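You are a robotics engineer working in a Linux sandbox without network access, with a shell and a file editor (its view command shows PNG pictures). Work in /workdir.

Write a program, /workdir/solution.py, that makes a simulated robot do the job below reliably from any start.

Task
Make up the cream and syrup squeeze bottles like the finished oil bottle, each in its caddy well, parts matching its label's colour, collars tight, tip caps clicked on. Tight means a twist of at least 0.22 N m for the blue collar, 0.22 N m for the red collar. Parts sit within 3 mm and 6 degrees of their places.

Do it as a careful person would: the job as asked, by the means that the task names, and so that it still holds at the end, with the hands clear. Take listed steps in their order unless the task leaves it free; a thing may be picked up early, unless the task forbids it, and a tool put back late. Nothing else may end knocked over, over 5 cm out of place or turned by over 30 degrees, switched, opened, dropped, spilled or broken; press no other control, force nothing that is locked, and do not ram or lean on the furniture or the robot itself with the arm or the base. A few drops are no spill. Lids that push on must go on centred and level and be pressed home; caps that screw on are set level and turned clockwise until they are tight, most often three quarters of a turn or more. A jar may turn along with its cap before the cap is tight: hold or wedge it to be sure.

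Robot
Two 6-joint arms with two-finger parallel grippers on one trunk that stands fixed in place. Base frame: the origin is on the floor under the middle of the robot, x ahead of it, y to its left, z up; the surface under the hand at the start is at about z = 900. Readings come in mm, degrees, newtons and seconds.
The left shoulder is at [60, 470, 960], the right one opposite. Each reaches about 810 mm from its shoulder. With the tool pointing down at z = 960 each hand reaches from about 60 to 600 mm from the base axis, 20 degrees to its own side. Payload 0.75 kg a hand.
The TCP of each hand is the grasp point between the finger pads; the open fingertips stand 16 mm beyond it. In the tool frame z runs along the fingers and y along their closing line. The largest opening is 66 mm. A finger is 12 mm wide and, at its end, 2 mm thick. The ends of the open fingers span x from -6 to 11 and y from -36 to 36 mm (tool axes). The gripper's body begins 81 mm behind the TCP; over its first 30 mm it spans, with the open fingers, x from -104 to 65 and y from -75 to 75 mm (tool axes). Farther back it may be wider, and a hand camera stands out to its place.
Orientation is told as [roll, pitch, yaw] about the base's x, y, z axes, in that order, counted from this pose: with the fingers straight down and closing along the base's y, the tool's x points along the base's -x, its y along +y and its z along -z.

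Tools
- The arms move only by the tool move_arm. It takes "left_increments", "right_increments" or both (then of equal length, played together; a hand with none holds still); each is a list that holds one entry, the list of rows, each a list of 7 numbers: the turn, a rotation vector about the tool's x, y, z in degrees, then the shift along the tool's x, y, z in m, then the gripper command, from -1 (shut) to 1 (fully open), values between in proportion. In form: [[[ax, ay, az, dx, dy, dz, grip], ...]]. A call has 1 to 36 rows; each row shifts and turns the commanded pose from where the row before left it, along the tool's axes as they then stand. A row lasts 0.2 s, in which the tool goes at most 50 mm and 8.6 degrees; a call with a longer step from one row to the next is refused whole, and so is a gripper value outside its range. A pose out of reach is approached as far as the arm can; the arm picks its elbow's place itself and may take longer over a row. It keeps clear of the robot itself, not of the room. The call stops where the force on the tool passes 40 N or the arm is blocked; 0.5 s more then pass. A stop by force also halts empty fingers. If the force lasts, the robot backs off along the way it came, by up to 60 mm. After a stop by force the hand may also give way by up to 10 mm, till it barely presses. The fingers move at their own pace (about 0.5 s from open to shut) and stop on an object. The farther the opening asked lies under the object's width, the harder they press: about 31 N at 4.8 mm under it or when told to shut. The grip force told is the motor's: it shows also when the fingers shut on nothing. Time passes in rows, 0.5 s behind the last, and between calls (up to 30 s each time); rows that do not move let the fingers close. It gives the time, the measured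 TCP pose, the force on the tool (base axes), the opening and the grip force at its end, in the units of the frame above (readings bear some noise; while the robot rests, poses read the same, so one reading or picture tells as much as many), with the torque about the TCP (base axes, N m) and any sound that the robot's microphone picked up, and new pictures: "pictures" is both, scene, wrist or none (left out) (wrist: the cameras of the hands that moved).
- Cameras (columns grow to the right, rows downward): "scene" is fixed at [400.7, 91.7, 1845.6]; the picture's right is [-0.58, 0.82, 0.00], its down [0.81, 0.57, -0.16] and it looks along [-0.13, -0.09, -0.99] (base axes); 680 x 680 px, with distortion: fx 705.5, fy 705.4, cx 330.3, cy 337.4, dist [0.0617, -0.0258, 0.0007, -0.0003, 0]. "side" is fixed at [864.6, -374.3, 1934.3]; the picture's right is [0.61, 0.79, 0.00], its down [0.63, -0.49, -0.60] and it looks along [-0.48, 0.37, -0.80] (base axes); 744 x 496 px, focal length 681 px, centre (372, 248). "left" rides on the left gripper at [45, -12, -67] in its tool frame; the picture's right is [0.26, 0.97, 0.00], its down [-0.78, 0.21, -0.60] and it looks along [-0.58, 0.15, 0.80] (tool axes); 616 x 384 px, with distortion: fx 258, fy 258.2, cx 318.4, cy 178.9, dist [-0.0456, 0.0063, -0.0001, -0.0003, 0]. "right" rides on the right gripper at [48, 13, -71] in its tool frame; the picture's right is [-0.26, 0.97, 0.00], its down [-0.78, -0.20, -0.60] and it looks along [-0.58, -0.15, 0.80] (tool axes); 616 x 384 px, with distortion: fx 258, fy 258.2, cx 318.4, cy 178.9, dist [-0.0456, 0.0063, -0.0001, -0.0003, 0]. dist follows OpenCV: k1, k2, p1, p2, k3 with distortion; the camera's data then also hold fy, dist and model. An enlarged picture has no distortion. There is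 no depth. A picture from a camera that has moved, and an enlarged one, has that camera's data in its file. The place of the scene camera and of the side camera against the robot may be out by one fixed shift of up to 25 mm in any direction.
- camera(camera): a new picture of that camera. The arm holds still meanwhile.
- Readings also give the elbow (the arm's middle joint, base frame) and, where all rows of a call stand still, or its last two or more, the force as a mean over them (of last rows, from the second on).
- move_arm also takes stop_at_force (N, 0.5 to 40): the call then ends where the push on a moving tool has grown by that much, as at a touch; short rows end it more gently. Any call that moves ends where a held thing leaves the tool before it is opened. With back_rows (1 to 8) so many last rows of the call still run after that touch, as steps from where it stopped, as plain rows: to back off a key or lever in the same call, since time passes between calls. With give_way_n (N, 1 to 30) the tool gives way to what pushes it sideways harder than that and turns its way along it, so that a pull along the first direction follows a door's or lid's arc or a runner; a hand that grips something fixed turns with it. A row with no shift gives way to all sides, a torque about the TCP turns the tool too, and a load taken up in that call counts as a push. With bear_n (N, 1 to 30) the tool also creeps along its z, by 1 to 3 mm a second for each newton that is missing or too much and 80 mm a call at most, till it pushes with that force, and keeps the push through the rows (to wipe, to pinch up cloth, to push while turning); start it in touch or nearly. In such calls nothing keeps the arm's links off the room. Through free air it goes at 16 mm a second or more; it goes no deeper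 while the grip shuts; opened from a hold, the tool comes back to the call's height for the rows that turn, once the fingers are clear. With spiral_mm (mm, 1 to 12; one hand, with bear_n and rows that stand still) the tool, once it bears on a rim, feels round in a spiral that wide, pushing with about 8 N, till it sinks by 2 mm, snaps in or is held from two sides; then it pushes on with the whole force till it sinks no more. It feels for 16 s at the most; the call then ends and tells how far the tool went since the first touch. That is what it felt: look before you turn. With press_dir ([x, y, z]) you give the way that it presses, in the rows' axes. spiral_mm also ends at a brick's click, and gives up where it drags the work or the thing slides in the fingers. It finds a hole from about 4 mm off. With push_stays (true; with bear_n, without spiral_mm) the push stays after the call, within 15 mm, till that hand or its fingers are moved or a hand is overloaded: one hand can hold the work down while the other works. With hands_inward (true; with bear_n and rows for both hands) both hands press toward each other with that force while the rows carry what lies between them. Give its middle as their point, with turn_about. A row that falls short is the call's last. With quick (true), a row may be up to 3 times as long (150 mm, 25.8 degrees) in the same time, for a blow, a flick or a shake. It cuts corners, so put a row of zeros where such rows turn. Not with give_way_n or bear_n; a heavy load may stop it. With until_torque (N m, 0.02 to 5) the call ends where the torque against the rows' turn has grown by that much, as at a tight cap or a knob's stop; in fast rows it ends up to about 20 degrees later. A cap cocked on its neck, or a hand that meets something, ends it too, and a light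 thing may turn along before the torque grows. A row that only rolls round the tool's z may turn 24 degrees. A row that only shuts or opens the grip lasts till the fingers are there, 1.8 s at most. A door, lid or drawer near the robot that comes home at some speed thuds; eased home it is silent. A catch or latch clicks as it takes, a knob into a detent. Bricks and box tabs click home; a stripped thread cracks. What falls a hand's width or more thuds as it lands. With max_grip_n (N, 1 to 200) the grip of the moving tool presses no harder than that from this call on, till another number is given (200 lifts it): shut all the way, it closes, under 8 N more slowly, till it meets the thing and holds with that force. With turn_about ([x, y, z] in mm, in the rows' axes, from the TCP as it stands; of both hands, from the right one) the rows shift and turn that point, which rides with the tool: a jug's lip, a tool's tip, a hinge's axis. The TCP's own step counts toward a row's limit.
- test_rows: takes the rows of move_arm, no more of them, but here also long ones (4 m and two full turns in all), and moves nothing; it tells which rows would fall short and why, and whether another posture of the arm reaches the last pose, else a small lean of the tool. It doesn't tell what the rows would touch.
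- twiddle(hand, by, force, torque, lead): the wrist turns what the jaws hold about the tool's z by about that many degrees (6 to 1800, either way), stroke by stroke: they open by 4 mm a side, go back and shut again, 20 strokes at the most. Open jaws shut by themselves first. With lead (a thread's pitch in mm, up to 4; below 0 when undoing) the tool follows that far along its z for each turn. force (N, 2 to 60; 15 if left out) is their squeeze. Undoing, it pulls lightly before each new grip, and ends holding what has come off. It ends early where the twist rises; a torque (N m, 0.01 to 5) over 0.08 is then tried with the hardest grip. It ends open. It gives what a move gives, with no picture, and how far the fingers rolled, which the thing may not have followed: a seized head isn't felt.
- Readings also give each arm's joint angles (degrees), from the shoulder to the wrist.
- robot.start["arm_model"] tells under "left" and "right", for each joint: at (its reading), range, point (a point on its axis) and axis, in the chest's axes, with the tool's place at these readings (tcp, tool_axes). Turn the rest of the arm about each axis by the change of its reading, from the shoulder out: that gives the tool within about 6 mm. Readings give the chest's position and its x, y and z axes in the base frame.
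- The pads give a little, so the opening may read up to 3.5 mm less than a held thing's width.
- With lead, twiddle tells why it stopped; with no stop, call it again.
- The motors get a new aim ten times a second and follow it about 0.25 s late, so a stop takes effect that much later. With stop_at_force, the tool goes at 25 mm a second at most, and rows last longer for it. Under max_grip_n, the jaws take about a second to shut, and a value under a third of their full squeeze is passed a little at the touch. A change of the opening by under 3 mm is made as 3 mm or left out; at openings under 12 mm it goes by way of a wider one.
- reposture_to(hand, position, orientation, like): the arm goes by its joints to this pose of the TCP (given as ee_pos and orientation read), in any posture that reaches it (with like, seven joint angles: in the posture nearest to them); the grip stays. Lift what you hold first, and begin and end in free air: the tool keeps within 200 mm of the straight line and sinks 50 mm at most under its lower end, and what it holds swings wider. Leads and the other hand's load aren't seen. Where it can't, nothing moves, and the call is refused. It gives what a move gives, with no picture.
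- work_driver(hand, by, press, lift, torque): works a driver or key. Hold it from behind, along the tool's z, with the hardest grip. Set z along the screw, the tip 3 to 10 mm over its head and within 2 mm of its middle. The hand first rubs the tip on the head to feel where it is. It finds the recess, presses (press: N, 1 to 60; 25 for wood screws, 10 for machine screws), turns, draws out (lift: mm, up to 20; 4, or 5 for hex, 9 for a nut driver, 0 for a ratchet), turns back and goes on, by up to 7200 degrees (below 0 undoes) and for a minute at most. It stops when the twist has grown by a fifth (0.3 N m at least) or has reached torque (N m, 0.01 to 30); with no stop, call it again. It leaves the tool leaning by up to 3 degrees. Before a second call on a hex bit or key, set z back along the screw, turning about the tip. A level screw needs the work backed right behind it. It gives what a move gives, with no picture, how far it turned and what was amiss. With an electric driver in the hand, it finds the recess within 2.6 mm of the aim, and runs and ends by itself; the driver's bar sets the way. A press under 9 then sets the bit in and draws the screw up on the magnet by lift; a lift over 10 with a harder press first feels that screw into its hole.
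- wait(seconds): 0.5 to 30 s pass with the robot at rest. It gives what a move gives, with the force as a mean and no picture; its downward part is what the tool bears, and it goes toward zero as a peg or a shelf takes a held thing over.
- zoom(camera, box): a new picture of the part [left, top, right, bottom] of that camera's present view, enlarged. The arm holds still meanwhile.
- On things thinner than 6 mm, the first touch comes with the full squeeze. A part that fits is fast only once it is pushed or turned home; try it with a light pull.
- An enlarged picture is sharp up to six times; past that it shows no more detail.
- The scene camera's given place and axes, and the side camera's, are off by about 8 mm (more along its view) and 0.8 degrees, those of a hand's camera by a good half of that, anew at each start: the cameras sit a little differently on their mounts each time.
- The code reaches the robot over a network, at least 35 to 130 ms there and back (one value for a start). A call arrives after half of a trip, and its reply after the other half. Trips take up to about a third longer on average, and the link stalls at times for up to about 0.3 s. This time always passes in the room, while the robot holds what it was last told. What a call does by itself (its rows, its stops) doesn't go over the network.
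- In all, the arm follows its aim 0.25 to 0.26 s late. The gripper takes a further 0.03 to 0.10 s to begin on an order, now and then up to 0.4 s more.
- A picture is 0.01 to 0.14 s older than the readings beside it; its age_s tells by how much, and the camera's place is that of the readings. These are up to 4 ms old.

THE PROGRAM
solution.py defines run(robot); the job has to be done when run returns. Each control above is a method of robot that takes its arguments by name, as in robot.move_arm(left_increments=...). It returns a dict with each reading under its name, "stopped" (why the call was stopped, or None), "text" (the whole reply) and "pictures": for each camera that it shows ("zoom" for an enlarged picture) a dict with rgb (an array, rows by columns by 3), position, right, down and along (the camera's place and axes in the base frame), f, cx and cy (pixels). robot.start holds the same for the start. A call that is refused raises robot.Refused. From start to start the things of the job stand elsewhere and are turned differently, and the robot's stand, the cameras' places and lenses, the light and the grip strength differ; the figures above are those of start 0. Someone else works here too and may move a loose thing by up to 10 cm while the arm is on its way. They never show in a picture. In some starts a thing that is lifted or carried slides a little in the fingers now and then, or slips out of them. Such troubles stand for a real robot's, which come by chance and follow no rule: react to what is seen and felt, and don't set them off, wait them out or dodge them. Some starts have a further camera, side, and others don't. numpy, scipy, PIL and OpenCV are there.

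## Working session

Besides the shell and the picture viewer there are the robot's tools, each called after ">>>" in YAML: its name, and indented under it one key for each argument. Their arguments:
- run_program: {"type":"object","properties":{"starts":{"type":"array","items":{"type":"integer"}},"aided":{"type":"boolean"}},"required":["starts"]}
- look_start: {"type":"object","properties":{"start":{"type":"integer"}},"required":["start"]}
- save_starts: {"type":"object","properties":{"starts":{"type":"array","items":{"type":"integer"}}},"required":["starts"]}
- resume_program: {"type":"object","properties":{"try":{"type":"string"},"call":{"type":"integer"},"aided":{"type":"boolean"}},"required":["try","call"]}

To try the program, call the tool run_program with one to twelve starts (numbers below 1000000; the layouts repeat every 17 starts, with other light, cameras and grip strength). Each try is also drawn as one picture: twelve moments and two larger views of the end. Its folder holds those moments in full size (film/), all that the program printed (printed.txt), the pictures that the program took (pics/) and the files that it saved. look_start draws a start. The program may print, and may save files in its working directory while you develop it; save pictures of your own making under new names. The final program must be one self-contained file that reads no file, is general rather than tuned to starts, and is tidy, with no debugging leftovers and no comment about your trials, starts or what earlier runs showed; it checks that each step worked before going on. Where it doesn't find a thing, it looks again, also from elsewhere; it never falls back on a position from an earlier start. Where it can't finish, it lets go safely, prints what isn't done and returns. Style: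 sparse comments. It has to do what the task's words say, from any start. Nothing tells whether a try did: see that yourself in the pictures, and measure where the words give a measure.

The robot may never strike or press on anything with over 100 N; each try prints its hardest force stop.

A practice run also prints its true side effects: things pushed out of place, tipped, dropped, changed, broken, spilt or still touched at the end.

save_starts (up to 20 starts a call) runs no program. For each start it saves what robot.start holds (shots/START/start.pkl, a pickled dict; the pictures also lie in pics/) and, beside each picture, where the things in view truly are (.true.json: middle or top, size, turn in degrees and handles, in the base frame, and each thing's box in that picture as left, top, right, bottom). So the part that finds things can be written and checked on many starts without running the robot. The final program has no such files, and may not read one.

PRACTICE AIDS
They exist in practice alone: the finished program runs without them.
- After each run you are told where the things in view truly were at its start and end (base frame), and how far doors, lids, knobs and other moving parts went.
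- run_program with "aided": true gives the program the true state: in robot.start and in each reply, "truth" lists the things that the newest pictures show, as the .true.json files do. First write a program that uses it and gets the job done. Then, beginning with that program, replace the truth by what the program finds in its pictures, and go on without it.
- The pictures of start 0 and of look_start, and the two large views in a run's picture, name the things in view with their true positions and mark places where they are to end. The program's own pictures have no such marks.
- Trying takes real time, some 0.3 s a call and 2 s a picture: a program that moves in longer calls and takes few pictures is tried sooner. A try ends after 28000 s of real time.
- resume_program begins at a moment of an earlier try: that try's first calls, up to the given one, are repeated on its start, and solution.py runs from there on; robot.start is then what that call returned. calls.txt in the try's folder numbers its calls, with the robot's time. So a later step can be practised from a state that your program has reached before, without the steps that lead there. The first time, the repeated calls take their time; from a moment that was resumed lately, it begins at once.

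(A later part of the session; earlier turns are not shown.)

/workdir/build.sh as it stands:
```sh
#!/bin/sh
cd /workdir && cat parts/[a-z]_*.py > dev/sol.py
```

>>> run_program:
  starts: [240,241,245,247,250,254]
  aided: true

```text
start 240: the program ran to its end; ended at 871 s after 456 calls; force stops 0; side effects: none; picture: runs/022_start240/film.png
truly, at the start (base frame, mm): stone caddy middle [444.0, 110.0, 918.0], turned 86.0 degrees; cream squeeze bottle middle [380.0, 271.0, 962.0], turned 156.0 degrees; blue nozzle middle [337.0, 80.0, 925.0], turned 102.0 degrees; syrup squeeze bottle middle [421.0, -69.0, 962.0], turned 78.0 degrees; red nozzle middle [394.0, -204.0, 925.0], turned -160.0 degrees; blue collar middle [375.0, 362.0, 908.0], turned -46.0 degrees; blue tip cap middle [367.0, -4.0, 909.0], turned -158.0 degrees; red collar middle [289.0, 285.0, 908.0], turned 0.0 degrees; red tip cap middle [510.0, -65.0, 909.0], turned -163.0 degrees; finished oil bottle middle [465.0, 392.0, 985.0], turned -96.0 degrees; top baking cabinet drawer middle [477.0, -120.0, 779.0], slid to 0.0 (shut 0.0, open 475.0); mug middle [660.0, 190.0, 947.0], turned 110.0 degrees
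truly, at the end (base frame, mm): stone caddy middle [444.0, 110.0, 918.0], turned 86.0 degrees; cream squeeze bottle middle [441.0, 62.0, 970.0], turned 177.0 degrees; blue nozzle middle [440.0, 62.0, 1048.0], turned 64.0 degrees; syrup squeeze bottle middle [421.0, -69.0, 962.0], turned 78.0 degrees; red nozzle middle [394.0, -204.0, 925.0], turned -160.0 degrees; blue collar middle [441.0, 62.0, 1029.0], turned -62.0 degrees; blue tip cap middle [327.0, 174.0, 909.0], turned 103.0 degrees; red collar middle [289.0, 285.0, 908.0], turned 0.0 degrees; red tip cap middle [510.0, -65.0, 909.0], turned -163.0 degrees; finished oil bottle middle [465.0, 392.0, 985.0], turned -96.0 degrees; steel vanilla cup middle [615.0, 532.0, 953.0], turned -90.0 degrees
truly, parts that move: top baking cabinet drawer slides from 0 (shut) to 475 (open) mm: 0 at the start, 0 to 0 on the way, 0 at the end; toaster oven temperature dial turns from 0 (shut) to 270 (open) degrees: 0 at the start, 0 to 0 on the way, 0 at the end; toaster oven timer dial turns from 0 (shut) to 270 (open) degrees: 0 at the start, 0 to 0 on the way, 0 at the end; toaster oven door turns from 0 (shut) to 88 (open) degrees: -0 at the start, -0 to -0 on the way, -0 at the end; dial turns from 0 (shut) to 355 (open) degrees: 0 at the start, 0 to 0 on the way, 0 at the end; second baking cabinet drawer slides from 0 (shut) to 475 (open) mm: 0 at the start, 0 to 0 on the way, 0 at the end
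Trouble: the blue cap does not go into its seat.
Trouble: the blue cap does not go into its seat.
Trouble: the blue cap does not go into its seat.
FAILED blue cap
[456 871s] end real 842s cpu 160s pics 130

start 241: the program ran to its end; ended at 857 s after 471 calls; force stops 0; side effects: none; picture: runs/022_start241/film.png
truly, at the start (base frame, mm): stone caddy middle [508.0, -29.0, 918.0], turned -79.0 degrees; cream squeeze bottle middle [349.0, 113.0, 962.0], turned 77.0 degrees; blue nozzle middle [351.0, 10.0, 925.0], turned -125.0 degrees; syrup squeeze bottle middle [385.0, -162.0, 962.0], turned 38.0 degrees; red nozzle middle [453.0, -235.0, 925.0], turned -82.0 degrees; blue collar middle [379.0, 199.0, 908.0], turned 52.0 degrees; blue tip cap middle [406.0, 50.0, 909.0], turned 78.0 degrees; red collar middle [395.0, -366.0, 908.0], turned -121.0 degrees; red tip cap middle [410.0, -66.0, 909.0], turned 117.0 degrees; finished oil bottle middle [515.0, 192.0, 985.0], turned -96.0 degrees; top baking cabinet drawer middle [527.0, -320.0, 779.0], slid to 0.0 (shut 0.0, open 475.0)
truly, at the end (base frame, mm): stone caddy middle [508.0, -30.0, 918.0], turned -78.0 degrees; cream squeeze bottle middle [349.0, 113.0, 962.0], turned 77.0 degrees; blue nozzle middle [351.0, 10.0, 925.0], turned -125.0 degrees; syrup squeeze bottle middle [517.0, -77.0, 970.0], turned -77.0 degrees; red nozzle middle [518.0, -77.0, 1048.0], turned -5.0 degrees; blue collar middle [379.0, 199.0, 908.0], turned 52.0 degrees; blue tip cap middle [406.0, 50.0, 909.0], turned 78.0 degrees; red collar middle [517.0, -77.0, 1029.0], turned -86.0 degrees; red tip cap middle [434.0, -115.0, 909.0], turned 0.0 degrees; finished oil bottle middle [515.0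, 192.0, 985.0], turned -96.0 degrees
truly, parts that move: top baking cabinet drawer slides from 0 (shut) to 475 (open) mm: 0 at the start, 0 to 0 on the way, 0 at the end; toaster oven door turns from 0 (shut) to 88 (open) degrees: -0 at the start, -0 to -0 on the way, -0 at the end; right crockery cupboard door turns from 0 (shut) to 108 (open) degrees: 0 at the start, 0 to 0 on the way, 0 at the end; dial turns from 0 (shut) to 355 (open) degrees: 0 at the start, 0 to 0 on the way, 0 at the end; second baking cabinet drawer slides from 0 (shut) to 475 (open) mm: 0 at the start, 0 to 0 on the way, 0 at the end
Trouble: the red cap does not go into its seat.
Trouble: the red cap does not go into its seat.
Trouble: the red cap does not go into its seat.
FAILED red cap
[471 857s] end real 885s cpu 189s pics 133

start 245: the program ran to its end; ended at 718 s after 437 calls; force stops 0; side effects: none; picture: runs/022_start245/film.png
truly, at the start (base frame, mm): stone caddy middle [416.0, -7.0, 918.0], turned -2.0 degrees; cream squeeze bottle middle [335.0, 170.0, 962.0], turned 165.0 degrees; blue nozzle middle [315.0, -182.0, 925.0], turned 123.0 degrees; syrup squeeze bottle middle [506.0, -321.0, 962.0], turned 151.0 degrees; red nozzle middle [446.0, -222.0, 925.0], turned -29.0 degrees; blue collar middle [414.0, 121.0, 908.0], turned -22.0 degrees; blue tip cap middle [336.0, 85.0, 909.0], turned -155.0 degrees; red collar middle [383.0, -125.0, 908.0], turned 145.0 degrees; red tip cap middle [413.0, -298.0, 909.0], turned 32.0 degrees; finished oil bottle middle [465.0, 192.0, 985.0], turned -96.0 degrees; top baking cabinet drawer middle [477.0, -320.0, 779.0], slid to 0.0 (shut 0.0, open 475.0); mug middle [660.0, -10.0, 947.0], turned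 110.0 degrees
truly, at the end (base frame, mm): stone caddy middle [416.0, -7.0, 918.0], turned -2.0 degrees; cream squeeze bottle middle [335.0, 170.0, 962.0], turned 165.0 degrees; blue nozzle middle [315.0, -182.0, 925.0], turned 123.0 degrees; syrup squeeze bottle middle [464.0, -8.0, 970.0], turned -90.0 degrees; red nozzle middle [465.0, -8.0, 1048.0], turned 7.0 degrees; blue collar middle [414.0, 121.0, 908.0], turned -22.0 degrees; blue tip cap middle [336.0, 85.0, 909.0], turned -155.0 degrees; red collar middle [464.0, -8.0, 1029.0], turned 89.0 degrees; red tip cap middle [463.0, -111.0, 909.0], turned -66.0 degrees; finished oil bottle middle [465.0, 192.0, 985.0], turned -96.0 degrees
truly, parts that move: top baking cabinet drawer slides from 0 (shut) to 475 (open) mm: 0 at the start, 0 to 0 on the way, 0 at the end; toaster oven door turns from 0 (shut) to 88 (open) degrees: -0 at the start, -0 to -0 on the way, -0 at the end; toaster oven temperature dial turns from 0 (shut) to 270 (open) degrees: 0 at the start, 0 to 0 on the way, 0 at the end; toaster oven timer dial turns from 0 (shut) to 270 (open) degrees: 0 at the start, 0 to 0 on the way, 0 at the end; second baking cabinet drawer slides from 0 (shut) to 475 (open) mm: 0 at the start, 0 to 0 on the way, 0 at the end; dial turns from 0 (shut) to 355 (open) degrees: 0 at the start, 0 to 0 on the way, 0 at the end
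Trouble: the red cap does not go into its seat.
Trouble: the red cap does not go into its seat.
Trouble: the red cap does not go into its seat.
FAILED red cap
[437 718s] end real 751s cpu 132s pics 120

start 247: the program ran to its end; ended at 729 s after 390 calls; force stops 0; side effects: none; picture: runs/022_start247/film.png
truly, at the start (base frame, mm): stone caddy middle [470.0, 37.0, 918.0], turned -95.0 degrees; cream squeeze bottle middle [378.0, 201.0, 962.0], turned 129.0 degrees; blue nozzle middle [380.0, 7.0, 925.0], turned 93.0 degrees; syrup squeeze bottle middle [345.0, -56.0, 962.0], turned -53.0 degrees; red nozzle middle [308.0, 259.0, 925.0], turned 1.0 degrees; blue collar middle [519.0, 229.0, 908.0], turned 9.0 degrees; blue tip cap middle [379.0, 124.0, 909.0], turned -117.0 degrees; red collar middle [313.0, 94.0, 908.0], turned -148.0 degrees; red tip cap middle [458.0, -171.0, 909.0], turned 109.0 degrees; finished oil bottle middle [465.0, 342.0, 985.0], turned -96.0 degrees; mug middle [660.0, 140.0, 947.0], turned 110.0 degrees; top baking cabinet drawer middle [477.0, -170.0, 779.0], slid to 0.0 (shut 0.0, open 475.0); tongs middle [686.0, 29.0, 915.0], turned 0.0 degrees
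truly, at the end (base frame, mm): stone caddy middle [470.0, 37.0, 918.0], turned -95.0 degrees; cream squeeze bottle middle [378.0, 201.0, 962.0], turned 129.0 degrees; blue nozzle middle [380.0, 7.0, 925.0], turned 93.0 degrees; syrup squeeze bottle middle [466.0, -11.0, 970.0], turned -3.0 degrees; red nozzle middle [466.0, -10.0, 1048.0], turned -19.0 degrees; blue collar middle [519.0, 229.0, 908.0], turned 9.0 degrees; blue tip cap middle [379.0, 124.0, 909.0], turned -117.0 degrees; red collar middle [466.0, -11.0, 1029.0], turned -161.0 degrees; red tip cap middle [363.0, -193.0, 909.0], turned -19.0 degrees; finished oil bottle middle [465.0, 342.0, 985.0], turned -96.0 degrees
truly, parts that move: top baking cabinet drawer slides from 0 (shut) to 475 (open) mm: 0 at the start, 0 to 0 on the way, 0 at the end; toaster oven temperature dial turns from 0 (shut) to 270 (open) degrees: 0 at the start, 0 to 0 on the way, 0 at the end; toaster oven timer dial turns from 0 (shut) to 270 (open) degrees: 0 at the start, 0 to 0 on the way, 0 at the end; toaster oven door turns from 0 (shut) to 88 (open) degrees: -0 at the start, -0 to -0 on the way, -0 at the end; right crockery cupboard door turns from 0 (shut) to 108 (open) degrees: 0 at the start, 0 to 0 on the way, 0 at the end
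Trouble: the arm fell short.
Trouble: the red cap does not go into its seat.
Trouble: the red cap does not go into its seat.
Trouble: the red cap does not go into its seat.
FAILED red cap
[390 729s] end real 754s cpu 149s pics 102

start 250: the program ran to its end; ended at 686 s after 353 calls; force stops 0; side effects: none; picture: runs/022_start250/film.png
truly, at the start (base frame, mm): stone caddy middle [422.0, -1.0, 918.0], turned 172.0 degrees; cream squeeze bottle middle [517.0, 103.0, 962.0], turned -84.0 degrees; blue nozzle middle [337.0, 204.0, 925.0], turned 115.0 degrees; syrup squeeze bottle middle [421.0, -217.0, 962.0], turned -176.0 degrees; red nozzle middle [295.0, -176.0, 925.0], turned -57.0 degrees; blue collar middle [361.0, 136.0, 908.0], turned -66.0 degrees; blue tip cap middle [414.0, 97.0, 909.0], turned 113.0 degrees; red collar middle [454.0, -140.0, 908.0], turned 141.0 degrees; red tip cap middle [317.0, -262.0, 909.0], turned 8.0 degrees; finished oil bottle middle [465.0, 242.0, 985.0], turned -96.0 degrees; top baking cabinet drawer middle [477.0, -270.0, 779.0], slid to 0.0 (shut 0.0, open 475.0); mug middle [660.0, 40.0, 947.0], turned 110.0 degrees
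truly, at the end (base frame, mm): stone caddy middle [422.0, -1.0, 918.0], turned 171.0 degrees; cream squeeze bottle middle [469.0, -9.0, 970.0], turned 82.0 degrees; blue nozzle middle [469.0, -9.0, 1048.0], turned 63.0 degrees; syrup squeeze bottle middle [421.0, -217.0, 962.0], turned -176.0 degrees; red nozzle middle [295.0, -176.0, 925.0], turned -57.0 degrees; blue collar middle [469.0, -9.0, 1029.0], turned -58.0 degrees; blue tip cap middle [469.0, -9.0, 1069.0], turned -101.0 degrees; red collar middle [454.0, -140.0, 908.0], turned 141.0 degrees; red tip cap middle [317.0, -262.0, 909.0], turned 8.0 degrees; finished oil bottle middle [465.0, 242.0, 985.0], turned -96.0 degrees; cinnamon stick middle [603.0, 537.0, 942.0], turned -148.0 degrees
truly, parts that move: top baking cabinet drawer slides from 0 (shut) to 475 (open) mm: 0 at the start, 0 to 0 on the way, 0 at the end; toaster oven door turns from 0 (shut) to 88 (open) degrees: -0 at the start, -0 to -0 on the way, -0 at the end; toaster oven temperature dial turns from 0 (shut) to 270 (open) degrees: 0 at the start, 0 to 0 on the way, 0 at the end; toaster oven timer dial turns from 0 (shut) to 270 (open) degrees: 0 at the start, 0 to 0 on the way, 0 at the end; dial turns from 0 (shut) to 355 (open) degrees: 0 at the start, 0 to 0 on the way, 0 at the end; right crockery cupboard door turns from 0 (shut) to 108 (open) degrees: 0 at the start, 0 to 0 on the way, 0 at the end
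[353 686s] end real 655s cpu 116s pics 92

start 254: the program ran to its end; ended at 821 s after 453 calls; force stops 0; side effects: none; picture: runs/022_start254/film.png
truly, at the start (base frame, mm): stone caddy middle [449.0, 52.0, 918.0], turned -72.0 degrees; cream squeeze bottle middle [305.0, -17.0, 962.0], turned 110.0 degrees; blue nozzle middle [342.0, 77.0, 925.0], turned -91.0 degrees; syrup squeeze bottle middle [340.0, -190.0, 962.0], turned -92.0 degrees; red nozzle middle [386.0, -90.0, 925.0], turned -8.0 degrees; blue collar middle [321.0, 323.0, 908.0], turned 109.0 degrees; blue tip cap middle [295.0, 45.0, 909.0], turned 6.0 degrees; red collar middle [352.0, 209.0, 908.0], turned -101.0 degrees; red tip cap middle [481.0, -146.0, 909.0], turned 50.0 degrees; finished oil bottle middle [465.0, 292.0, 985.0], turned -96.0 degrees; top baking cabinet drawer middle [477.0, -220.0, 779.0], slid to 0.0 (shut 0.0, open 475.0); mug middle [660.0, 90.0, 947.0], turned 110.0 degrees
truly, at the end (base frame, mm): stone caddy middle [449.0, 52.0, 918.0], turned -72.0 degrees; cream squeeze bottle middle [435.0, 98.0, 970.0], turned -72.0 degrees; blue nozzle middle [435.0, 98.0, 1048.0], turned -108.0 degrees; syrup squeeze bottle middle [340.0, -190.0, 962.0], turned -92.0 degrees; red nozzle middle [386.0, -90.0, 925.0], turned -8.0 degrees; blue collar middle [435.0, 98.0, 1029.0], turned 56.0 degrees; blue tip cap middle [314.0, 141.0, 909.0], turned -145.0 degrees; red collar middle [352.0, 209.0, 908.0], turned -101.0 degrees; red tip cap middle [481.0, -146.0, 909.0], turned 50.0 degrees; finished oil bottle middle [465.0, 292.0, 985.0], turned -96.0 degrees; steel vanilla cup middle [615.0, 432.0, 953.0], turned -90.0 degrees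; cinnamon stick middle [603.0, 587.0, 942.0], turned -148.0 degrees
truly, parts that move: top baking cabinet drawer slides from 0 (shut) to 475 (open) mm: 0 at the start, 0 to 0 on the way, 0 at the end; toaster oven temperature dial turns from 0 (shut) to 270 (open) degrees: 0 at the start, 0 to 0 on the way, 0 at the end; toaster oven door turns from 0 (shut) to 88 (open) degrees: -0 at the start, -0 to -0 on the way, -0 at the end; toaster oven timer dial turns from 0 (shut) to 270 (open) degrees: 0 at the start, 0 to 0 on the way, 0 at the end; dial turns from 0 (shut) to 355 (open) degrees: 0 at the start, 0 to 0 on the way, 0 at the end; right crockery cupboard door turns from 0 (shut) to 108 (open) degrees: 0 at the start, 0 to 0 on the way, 0 at the end; second baking cabinet drawer slides from 0 (shut) to 475 (open) mm: 0 at the start, 0 to 0 on the way, 0 at the end
Trouble: the way to the blue nozzle has changed.
Trouble: the blue cap does not go into its seat.
Trouble: the blue cap does not go into its seat.
Trouble: the blue cap does not go into its seat.
FAILED blue cap
[453 821s] end real 852s cpu 158s pics 132
```

```bash
cd /workdir; ls; ls runs | tail -30; cat solution.py; cat tools/sum.sh; cat tools/res.sh; wc -l parts/*.py
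```

```text
bak
build.sh
dev
parts
pics
runs
shots
solution.py
start0
tools
view
018_start208
018_start209
018_start210
018_start211
018_start212
018_start213
018_start216
018_start217
018_start218
018_start220
019_start208
019_start216
019_start221
019_start222
019_start226
019_start227
019_start229
019_start231
019_start232
019_start234
019_start235
019_start236
020_start231
021_start231
022_start240
022_start241
022_start245
022_start247
022_start250
022_start254
import sys; sys.path.insert(0,'/workdir/dev')
from scen import run
#!/bin/sh
# sum.sh NNN: the notable lines of each try of a batch
for d in /workdir/runs/$1*; do echo "--- $(basename $d)"; grep -E '!!|TROUBLE|CRASH|retrace|end real' $d/log.txt | sed "s/left joints allow[^]]*\]//; s/right joints allow[^]]*\]//" | grep -v 'heard: snap' | cut -c1-${2:-200}; echo "snaps $(grep -c 'heard: snap' $d/log.txt) plans $(grep '== transfer' $d/log.txt | sed -E "s/.*transfer (.)[a-z]* (..)[a-z]* .*'cost': ([0-9]*).*'side': '(.).*'tilt': ([0-9]*).*'spot': (.).*/\1\2:\4\5c\3\6/; s/N$//" | tr '\n' ' ')"; done
#!/bin/sh
# res.sh [checkpoint file]: point solution.py at the dev build
if [ -n "$1" ]; then echo "import sys; sys.path.insert(0,'/workdir/dev')
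import hook
run=hook.resume('/workdir/runs/$1')" > /workdir/solution.py
else echo "import sys; sys.path.insert(0,'/workdir/dev')
import hook
run=hook.wrap_run()" > /workdir/solution.py; fi
/workdir/build.sh
  180 parts/a_geometry.py
  138 parts/b_model.py
  364 parts/c_vision.py
  175 parts/d_eyes.py
  283 parts/e_motion.py
  158 parts/f_plan.py
  295 parts/g_job.py
  185 parts/h_job.py
 1778 total
```

```bash
cd /workdir; cat dev/scen.py; cat dev/hook.py
```

```text
"""practice: topples parts with the robot itself, then lets the program deal with them"""
from hook import *
import hook
def topple(j,name,rng):
    kind=kind_of(name); m=j.model; j.find(name)
    for k in range(300):
        xy=rng.uniform((300,-350),(540,350)); spot=on_table(*xy,rng.uniform(0,90)); ob=j.obstacles(name)
        if distances(spot[:3,3],ob)<(95 if kind=='bottle' else 55)-k/10 or min(norm(xy-s) for s in j.spots)>45: continue
        plan=plan_transfer(kind,m.pose(name),spot,ob,GRIPS[kind][:1])
        if plan.cost<60: break
    arm=j.use(plan.side); j.take(arm,name,plan)
    for k in range(400):
        ang=rng.choice([-1,1])*{'bottle':45,'nozzle':50,'cap':65}[kind]; h=bearing(spot[:3,3]-shoulder(arm.side))+rng.uniform(-120,120)
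        place=np.array([0,0,0,h,plan.tilt-ang]); T=hand_pose(place)@m.local(name); pts=carry(T,SHAPES[kind].rings.reshape(-1,3))
        place[:3]=spot[:3,3]-np.r_[pts.mean(0)[:2],pts[:,2].min()-8-k/20]
        if min(ease(arm.side,raised(place,u,b)) for u,b in((0,0),(0,60)))>5 and clearance(arm.side,place[None],hand_balls(arm.side,66),j.obstacles())>6: break
    hook.say('topple',name,place)
    j.travel(arm,raised(place,25)); arm.move(place); arm.set_grip(66); arm.held=None; arm.pivot=PAD; arm.move(raised(place,back=60))
    m.add_thing(name,None,spot,(0,0,0,1,1,0)); j.eyes.sought.add(name); j.find()
    hook.state(j,name)
def main(r):
    j=Job(r); rng=np.random.default_rng(int(r.start['left_ee_pos'][1]*10)%1000); j.attempt(j.survey); c=rng.choice(COLOURS)
    for kind in PARTS:
        n='%s %s'%(c,kind)
        if kind in FALLEN: j.attempt(topple,j,n,rng,tries=1)
        if not j.attempt(j.fit,n,tries=3): print('FAILED',n); break
    j.attempt(j.park)
run=wrap_run(main)
"""dev logging around the real program"""
from dbg import *
import traceback,re
V=dict(moves=True)
class Rec:
    def __init__(s,robot): s.r=robot; s.start=robot.start; s.Refused=robot.Refused; s.n=0; s.truth={}; s.log=[]; s.t=0; s.pics=0; s.note(robot.start)
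    def note(s,r):
        if r.get('truth'): s.truth.update(truths(r['truth']))
        s.t=r.get('time_s',s.t); s.pics+=len(r.get('pictures',{}))
    def __getattr__(s,k):
        if k.startswith('__'): raise AttributeError(k)
        f=getattr(s.r,k)
        def g(**kw):
            r=f(**kw); s.n+=1; s.note(r); s.log.append((k,kw,{a:b for a,b in r.items() if a!='pictures'}))
            t=r.get('text','')
            if r.get('stopped') or 'heard' in t: say('!! stopped=%s'%r.get('stopped'),'|',' '.join(l for l in t.split('\n') if not l.startswith(('left_','right_','chest','time_s')))[:400])
            return r
        return g
R=None; LOGF=None; K=[0]; LAST=[None]
def say(*a,loud=False):
    line='[%d %.0fs] '%(R.n,R.t)+' '.join(map(str,a)); LOGF.write(line+'\n'); LOGF.flush()
    if loud: print(line)
def short(n): w=n.split(); return w[0][0]+w[-1][:3]
def patch(cls,name):
    def deco(f):
        old=getattr(cls,name); setattr(cls,name,lambda *a,**k:f(old,*a,**k))
    return deco
@patch(Fit,'run')
def _(old,f):
    q=old(f); f.q=q; LAST[0]=f; return q
@patch(Eyes,'register')
def _(old,e,view,names):
    m=e.model
    if view.arm: m.set_arm(view.camera,*view.arm)
    rel=lambda:{n:(inv(m.pose(view.camera))@m.pose(n))[:3,3] for n in THINGS if n in m.things}
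    b=rel(); seen,absent=old(e,view,names); a=rel(); f=LAST[0]; K[0]+=1
    say('  pic%d %s'%(K[0],view.camera),' '.join('%s:%.2f/%.1f'%(short(n),q,norm(a[n]-b[n]) if n in a else 0) for n,q in f.q.items()),'S%.0f'%getattr(f,'surprise',0),'FAILED %s'%{n:round(float(v),2) for n,v in absent.items()} if absent else '')
    cv2.imwrite('dbg/%03d.jpg'%K[0],paint(f,text='%d'%K[0])); return seen,absent
@patch(Eyes,'confirm')
def _(old,e,view,name,pose,*a,**k):
    ok=old(e,view,name,pose,*a,**k); K[0]+=1; f=LAST[0]; say('  pic%d confirm'%K[0],view.camera,name,pose[:3,3],ok,'%.2f'%f.q.get(name,0)); cv2.imwrite('dbg/%03d.jpg'%K[0],paint(f,text='%d'%K[0])); return ok
@patch(Arm,'follow')
def _(old,a,places,*b,**k):
    old(a,places,*b,**k)
    say('    %s %d'%(a.side[0],len(places)),a.place.round(1),'miss',a.miss(),'turn %.1f'%norm(turn_between(hand_pose(a.place),a.pose())),'F',a.force,'Tz %.2f'%a.torque[2],'w%.1f'%a.opening,''.join('+' if w>0 else '-' for w in a.way),'T' if (b and b[0]) or k.get('touching') else '')
def tr(n):
    t=R.truth.get(n); return '' if not t else 'true %s z%s yaw %.0f tilt %.0f'%(t['centre'][:2],t['foot_top_z'][0],t['yaw'],t['tilt'])
def state(j,n):
    m=j.model; T=m.pose(n); L=m.local(n); say('   ',n,'in',m.parent[n],'local',L[:3,3],'lean %.1f'%lean(L),'| at',T[:3,3],'lean %.1f'%lean(T),'|',tr(n))
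@patch(Hands,'look')
def _(old,j,arm,name,*w):
    try: return old(j,arm,name,*w)
    finally:
        if name: state(j,name)
@patch(Arm,'bear_down')
def _(old,a,angle):
    old(a,angle); say('    bear %.1f'%angle,'miss',a.miss(),'F',a.force,a.snapped)
@patch(Eyes,'retrace')
def _(old,e,view,name):
    ok=old(e,view,name); K[0]+=1; f=LAST[0]; say('  pic%d retrace'%K[0],view.camera,name,ok,'%.2f'%f.q.get(name,0)); cv2.imwrite('dbg/%03d.jpg'%K[0],paint(f,text='%d'%K[0])); return ok
def save(j,tag):
    rb=j.eyes.robot; holders=[j,j.eyes,*j.arms.values()]
    for h in holders: h.robot=None
    pickle.dump((j,R.n,R.truth,K[0]),open('ck_%d.pkl'%R.n,'wb'))
    for h in holders: h.robot=rb
    say('== %s (checkpoint %d)'%(tag,R.n),'real %.0fs cpu %.0fs pics %d'%(time.time()-T0,time.process_time(),R.pics))
for nm in('transfer','tighten','click','survey','prepare','inspect'):
    def mk(nm):
        @patch(Job,nm)
        def _(old,j,*a,**k):
            save(j,nm+' '+' '.join(x if isinstance(x,str) else str({p:(round(float(v),1) if isinstance(v,float) else v.height if p=='grip' else v[:2,3] if isinstance(v,np.ndarray) else v) for p,v in vars(x).items()}) if hasattr(x,'cost') else '' for x in a)); return old(j,*a,**k)
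    mk(nm)
@patch(Trouble,'__init__')
def _(old,t,*a): old(t,*a); say('TROUBLE',*a)
def load(fn):
    j,R.n,tr0,K[0]=pickle.load(open(fn,'rb')); R.truth={**tr0,**R.truth}
    for h in(j,j.eyes,*j.arms.values()): h.robot=R
    for a in j.arms.values(): vars(a).setdefault('snapped',False); vars(a).setdefault('hold',None)
    vars(j).setdefault('lost',set())
    return j
NOSIDE=lambda r:'left' in r.start.get('pictures',{}) and int(r.start['left_ee_pos'][0]*10)%2==0
def wrap_run(main=None):
    def run(robot):
        global R,LOGF,T0
        R=Rec(robot)
        if NOSIDE(robot): R.start=dict(robot.start,pictures={k:v for k,v in robot.start['pictures'].items() if k!='side'})
        LOGF=open('log.txt','w'); T0=time.time(); os.makedirs('dbg',exist_ok=True)
        say('cameras',list(R.start.get('pictures',{})))
        try: (main or sol.run)(R)
        except Exception as e: say('CRASH',repr(e),[(f.name,f.lineno) for f in traceback.extract_tb(e.__traceback__) if not f.filename.endswith('hook.py') or f is traceback.extract_tb(e.__traceback__)[-1]],loud=True)
        finally: say('end real %.0fs cpu %.0fs pics %d'%(time.time()-T0,time.process_time(),R.pics),loud=True); pickle.dump(R.log,open('log.pkl','wb'))
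    return run

def resume(fn):
    def main(r):
        j=load(fn)
        if not j.order: j.prepare()
        j.assemble(); j.attempt(j.inspect,tries=2); j.attempt(j.park); print('done',sorted(j.done))
    return wrap_run(main)

def resync(j):
    for a in j.arms.values():
        a.read(R.start); j.model.set_arm(a.side,a.q,a.opening)
        try: a.halt('resync')
        except Trouble: pass
```

```bash
cd /workdir; cat parts/a_geometry.py parts/b_model.py
```

```text
"""Makes up the cream and syrup squeeze bottles in their caddy wells.

Units are mm, degrees and newtons; poses are 4 x 4 matrices. One Kalman filter holds the errors of
the arms and cameras and the places of the things, and is corrected by their outlines in pictures.
"""
import itertools
import re
from types import SimpleNamespace

import cv2
import numpy as np
from scipy.signal import fftconvolve
from scipy.spatial.transform import Rotation

inv, norm = np.linalg.inv, np.linalg.norm
RANDOM = np.random.default_rng(0)

TABLE = 900.0
SIGN = {'left': -1, 'right': 1}
PLAIN, RED, BLUE, GREEN, DARK = range(5)


def kind_of(name):
    return name.split()[-1]


def colour_of(name):
    return {'red': RED, 'blue': BLUE, 'green': GREEN}.get(name.split()[0], PLAIN)


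# ---------------------------------------------------------------- geometry

def shift(x=0.0, y=0.0, z=0.0):
    pose = np.eye(4)
    pose[:3, 3] = x, y, z
    return pose


def turn(axis, angle):
    i, j = {'x': (1, 2), 'y': (2, 0), 'z': (0, 1)}[axis]
    pose = np.eye(4)
    pose[i, i] = pose[j, j] = np.cos(np.radians(angle))
    pose[j, i] = np.sin(np.radians(angle))
    pose[i, j] = -pose[j, i]
    return pose


def swung(yaw, pitch):
    """Rotation matrices for a turn about z followed by one about the new y, in radians."""
    cy, sy, cp, sp = np.cos(yaw), np.sin(yaw), np.cos(pitch), np.sin(pitch)
    return np.stack([cy * cp, -sy, cy * sp, sy * cp, cy, sy * sp, -sp, 0 * sp, cp], -1).reshape(np.shape(yaw) + (3, 3))


def carry(pose, points):
    return points @ pose[:3, :3].T + pose[:3, 3]


def wrap(angle, period=360.0):
    return (angle + period / 2) % period - period / 2


def bearing(vector):
    return np.degrees(np.arctan2(vector[1], vector[0]))


def lean(pose):
    return np.degrees(np.arccos(np.clip(pose[2, 2], -1, 1)))


def lies(pose):
    return lean(pose) > 45


def pitch(pose, headings):
    """How far a thing's axis leans toward these headings."""
    toward = norm(pose[:2, 2]) * np.cos(np.radians(headings - bearing(pose[:3, 2])))
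    return np.degrees(np.arctan2(toward, pose[2, 2]))


def turn_between(a, b):
    return Rotation.from_matrix(a[:3, :3].T @ b[:3, :3]).as_rotvec(degrees=True)


def on_table(x, y, yaw=0.0):
    return shift(x, y, TABLE) @ turn('z', yaw)


def ring(z, half_x, half_y=None, corner=None, x=0.0, y=0.0):
    """A rounded rectangle at height z; a circle if only half_x is given."""
    half_y, corner = half_y or half_x, corner or half_x
    angles = np.radians(np.add.outer(np.arange(4) * 90, np.linspace(0, 90, 11)).ravel())
    quadrants = np.repeat([[1, 1], [-1, 1], [-1, -1], [1, -1]], 11, axis=0)
    flat = quadrants * [half_x - corner, half_y - corner] + corner * np.c_[np.cos(angles), np.sin(angles)]
    return np.c_[flat + [x, y], np.full(len(flat), z)]


class Shape:
    """A stack of rings. Painted sections bear the thing's colour; marks are rims of holes in its top."""

    def __init__(self, levels, painted=None, creases=(), marks=()):
        self.rings = np.array([ring(*level) for level in levels])
        self.marks = [ring(*mark) for mark in marks]
        self.creases = list(creases)
        low, high = self.rings[:-1], self.rings[1:]
        normals = np.cross(np.roll(high, -1, 1) - low, high - np.roll(low, -1, 1))
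        for j in range(1, normals.shape[1] + 1):
            j %= normals.shape[1]
            flat = norm(normals[:, j], axis=1) < 1e-6
            normals[flat, j] = normals[flat, j - 1]
        self.normals = normals / norm(normals, axis=2, keepdims=True)
        self.offsets = (self.normals * low).sum(2)
        self.solid = solid = np.flatnonzero(high[:, 0, 2] > low[:, 0, 2])
        ends = np.tile([[0, 0, -1.0], [0, 0, 1.0]], (len(solid), 1, 1))
        self.planes = np.concatenate([self.normals[solid], ends], axis=1)
        self.limits = np.c_[self.offsets[solid], -low[solid, 0, 2], high[solid, 0, 2]]
        self.painted = np.array([painted is None or k in painted for k in solid])
        points = self.rings.reshape(-1, 3)
        self.middle = (points.min(0) + points.max(0)) / 2
        self.radius = norm(points - self.middle, axis=1).max()
        self.height = points[:, 2].max()

    def edges(self, eye):
        """End points of the silhouette, crease and mark segments as seen from eye."""
        count = self.rings.shape[1]
        faces = np.vstack([np.full(count, eye[2] < self.rings[0, 0, 2]), self.normals @ eye > self.offsets,
                           np.full(count, eye[2] > self.height)])
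        level = faces[1:] != faces[:-1]
        for k in self.creases:
            level[k] |= faces[k] | faces[k + 1]
        upright = faces[1:-1] != np.roll(faces[1:-1], 1, 1)
        marks = self.marks if eye[2] > self.height else []
        starts = [self.rings[level], self.rings[:-1][upright]] + marks
        ends = [np.roll(self.rings, -1, 1)[level], self.rings[1:][upright]] + [np.roll(m, -1, 0) for m in marks]
        return np.concatenate(starts), np.concatenate(ends)

    def cast(self, eye, rays, grow):
        """Distance along each unit ray to the shape (inf for a miss) and the paint hit: 1, 0 or, in glare, -1."""
        depth, paint = np.full(len(rays), np.inf), np.zeros(len(rays), int)
        near = norm(np.cross(self.middle - eye, rays), axis=1) < self.radius + grow
        if near.any():
            slope = np.einsum('nj,kfj->nkf', rays[near], self.planes, optimize=True) + 1e-12
            reach = (self.limits + grow - self.planes @ eye) / slope
            enter = np.where(slope < 0, reach, -np.inf).max(2)
            leave = np.where(slope > 0, reach, np.inf).min(2)
            hits = np.where((enter < leave) & (leave > 0), enter, np.inf)
            first = np.arange(len(hits)), hits.argmin(1)
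            grazed_top = (enter == reach[..., -1])[first] & (rays[near, 2] > -0.6)
            depth[near], paint[near] = hits[first], self.painted[first[1]] * np.where(grazed_top, -1, 1)
        return depth, paint


def finger_shape(side, levels):
    return Shape([(z, (x1 - x0) / 2, (y1 - y0) / 2, 0.05, (x0 + x1) / 2, side * (y0 + y1) / 2)
                  for z, x0, x1, y0, y1 in levels])


WELL_X, CADDY_TOP, LABEL_MIDDLE = 48.0, 35.5, 69.5
BODY = [(0, 20.9, 20.9, 8.0), (2.9, 23.57, 23.57, 9.5), (51.6, 23.57, 23.57, 9.5), (87.4, 23.57, 23.57, 9.5),
        (97.3, 23.3, 23.3, 9.5), (101.9, 21.8, 21.8, 12.9), (108.8, 15.2), (108.8, 14.3)]
SHAPES = {
    'caddy': Shape([(1.8, 91.9, 41.9, 6), (CADDY_TOP, 91.9, 41.9, 6)], painted=(), creases=[1],
                   marks=[(CADDY_TOP, 24.37, 24.37, 0.3, x) for x in (-WELL_X, WELL_X)]),
    'bottle': Shape(BODY + [(123.9, 14.3)], painted=[2], creases=[2, 3], marks=[(123.9, 12.0)]),
    'nozzle': Shape([(0, 9.9), (8.6, 9.9), (8.6, 14.08), (10.8, 14.08), (10.8, 8), (25.1, 8), (36.7, 3.34),
                     (46.4, 3.33), (49.7, 2.2)], creases=[3]),
    'collar': Shape([(0, 19.24), (15, 19.24), (15.8, 17.8)], marks=[(15.8, 9.08)]),
    'cap': Shape([(0, 7.4), (15.5, 7.4), (17.8, 6)]),
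    'oil': Shape(BODY + [(113.2, 14.3), (113.2, 19.24), (128.2, 19.24), (129, 17.8), (129, 8), (140, 8),
                         (151.8, 3.4), (151.8, 7.4), (167.3, 7.4), (169.6, 6)],
                 painted=[2, *range(8, 17)], creases=[2, 3]),
}
FINGER_TIP = [(-20, -14.48, 15.52, 3.49, 17.83), (16.1, -1.64, 8.22, -0.09, 1.99)]
FINGER_ROOT = [(-81, -30, 28, 8.5, 44), (-50, -26, 23.5, 6.2, 44), (-19, -14.5, 16, 3.2, 19)]
FALLEN = {'bottle': shift(-62, 0, 23.57) @ turn('y', 90), 'nozzle': shift(-22, 0, 16.6) @ turn('y', 107),
          'cap': shift(-9, 0, 7.4) @ turn('y', 90)}


def fallen_poses(kind, step):
    """The ways, step degrees apart, in which a thing that has fallen over may lie on the counter."""
    return [turn('z', yaw) @ FALLEN[kind] for yaw in range(0, 360, step)]


# ---------------------------------------------------------------- kinematics and state estimate

UPPER_ARM, ELBOW_OFFSET, FOREARM, HAND = 300.0, 59.55, 300.0, 200.0


def shoulder(side):
    return np.array([60.0, -470.0 * SIGN[side], 960.0])


def links(side, q):
    s = SIGN[side]
    return [turn('z', s * q[0]), turn('y', q[1]), shift(ELBOW_OFFSET, 0, UPPER_ARM) @ turn('y', q[2]),
            shift(z=FOREARM) @ turn('z', s * q[3]), turn('y', q[4]), turn('z', s * q[5])]


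def forward(side, q):
    return np.linalg.multi_dot([shift(*shoulder(side)), *links(side, q), shift(z=HAND)])


def inverse(side, poses):
    """Joint angles for one pose or an array of them, with the arm stretched toward those out of reach."""
    wrist = poses[..., :3, 3] - HAND * poses[..., :3, 2] - shoulder(side)
    span, upper = norm(wrist, axis=-1), np.hypot(UPPER_ARM, ELBOW_OFFSET)
    swing = np.arctan2(wrist[..., 1], wrist[..., 0])
    slope = np.arccos(wrist[..., 2] / span)
    a = np.arccos(np.clip((upper ** 2 + span ** 2 - FOREARM ** 2) / (2 * upper * span), -1, 1))
    b = np.arccos(np.clip((FOREARM ** 2 + span ** 2 - upper ** 2) / (2 * FOREARM * span), -1, 1))
    bend, s = np.arctan2(ELBOW_OFFSET, UPPER_ARM), SIGN[side]
    rest = np.swapaxes(swung(swing, slope + b), -1, -2) @ poses[..., :3, :3]
    return np.degrees(np.stack([
        s * swing, slope - a - bend, a + b + bend, s * np.arctan2(rest[..., 1, 2], rest[..., 0, 2]),
        np.arccos(np.clip(rest[..., 2, 2], -1, 1)), s * np.arctan2(rest[..., 2, 1], -rest[..., 2, 0])], -1))


def variance(spread):
    return np.diag(np.r_[np.radians(spread[:3]), spread[3:]] ** 2)


class Model:
    """A tree of frames, each with a nominal pose in its parent and a small estimated error."""

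    WOBBLE = (0.12, 0.12, 0.12, 0.4, 0.4, 0.4)

    def __init__(self):
        self.parent, self.nominal, self.slot, self.things, self.joints = {}, {}, {}, {}, {}
        self.x, self.P = np.zeros(0), np.zeros((0, 0))

    def put(self, name, parent, nominal, spread):
        """Places a frame anew; spread is the standard error of its three turns and three shifts."""
        if name not in self.slot:
            self.slot[name] = slice(len(self.x), len(self.x) + 6)
            self.x, self.P = np.pad(self.x, (0, 6)), np.pad(self.P, (0, 6))
        i = self.slot[name]
        self.parent[name], self.nominal[name] = parent, nominal
        self.x[i] = self.P[i] = self.P[:, i] = 0
        self.loosen(name, spread)

    def loosen(self, name, spread):
        """Adds to a frame's errors: along its own axes if it has a parent, else along the base's."""
        i, axes = self.slot[name], np.kron(np.eye(2), np.eye(3) if self.parent[name] else self.nominal[name][:3, :3])
        self.P[i, i] += axes.T @ variance(spread) @ axes

    def snapshot(self):
        return {key: value.copy() for key, value in vars(self).items()}

    def restore(self, snapshot):
        vars(self).update({key: value.copy() for key, value in snapshot.items()})

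    def add_thing(self, name, parent, nominal, spread):
        self.things[name] = SHAPES[kind_of(name)], colour_of(name)
        self.put(name, parent, nominal, spread)

    def add_arm(self, side, mount):
        self.put(side + ' base', None, shift(*shoulder(side)), (0.5, 0.5, 0.1, 7, 4, 3))
        parent = side + ' base'
        for k, (axis, error) in enumerate(zip((2, 1, 1, 2, 1, 2), (0.7, 0.6, 0.6, 3.2, 2.5, 2.8))):
            spread = np.array([0.05, 0.05, 0.05, 0.5, 0.5, 0.5])
            spread[axis] = error
            self.put(f'{side} {k}', parent, np.eye(4), spread)
            parent = f'{side} {k}'
        self.put(side + ' tool', parent, shift(z=HAND), self.WOBBLE)
        self.put(side, side + ' tool', mount, (0.5, 0.5, 0.5, 3.5, 3.5, 9))
        for sign in (-1, 1):
            for part, levels in (('finger', FINGER_TIP), ('knuckle', FINGER_ROOT)):
                name = f'{side} {part} {sign}'
                self.put(name, side + ' tool', np.eye(4), (0, 0, 0, 0.05, 0.15, 0.05))
                self.things[name] = finger_shape(sign, levels), DARK

    def set_arm(self, side, q, opening):
        """Poses an arm as read. What the joint errors leave unexplained fades as the arm moves on."""
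        keep = np.exp(-norm(q - self.joints.get(side, q)) / 40)
        i = self.slot[side + ' tool']
        self.x[i] *= keep
        self.P[i] *= keep
        self.P[:, i] *= keep
        self.P[i, i] += (1 - keep ** 2) * variance(self.WOBBLE)
        self.joints[side] = q
        for k, link in enumerate(links(side, q)):
            self.nominal[f'{side} {k}'] = link
        for sign, part in itertools.product((-1, 1), ('finger', 'knuckle')):
            self.nominal[f'{side} {part} {sign}'] = shift(y=sign * opening / 2)

    def error(self, name):
        x = self.x[self.slot[name]]
        pose = shift(*x[3:])
        pose[:3, :3] = cv2.Rodrigues(x[:3])[0]
        return pose

    def local(self, name):
        return self.nominal[name] @ self.error(name)

    def pose(self, name):
        return np.eye(4) if name is None else self.pose(self.parent[name]) @ self.local(name)

    def jacobian(self, name):
        """How the frame's twist about the origin depends on the state."""
        jacobian, pose = np.zeros((6, len(self.x))), self.pose(name)
        while name is not None:
            axes, before = pose[:3, :3], pose @ inv(self.error(name))
            jacobian[:, self.slot[name]] = np.block(
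                [[axes, np.zeros((3, 3))], [np.cross(pose[:3, 3], axes.T).T, before[:3, :3]]])
            pose, name = before @ inv(self.nominal[name]), self.parent[name]
        return jacobian

    def tool_at(self, side, q):
        pose = self.pose(side + ' base')
        for k, link in enumerate(links(side, q)):
            pose = pose @ link @ self.error(f'{side} {k}')
        return pose @ self.local(side + ' tool')

    def joints_for(self, side, pose):
        """The joint readings at which the tool truly has this pose."""
        q = ideal = inverse(side, pose)
        for _ in range(4):
            q = q + ideal - inverse(side, self.tool_at(side, q))
        return q
```

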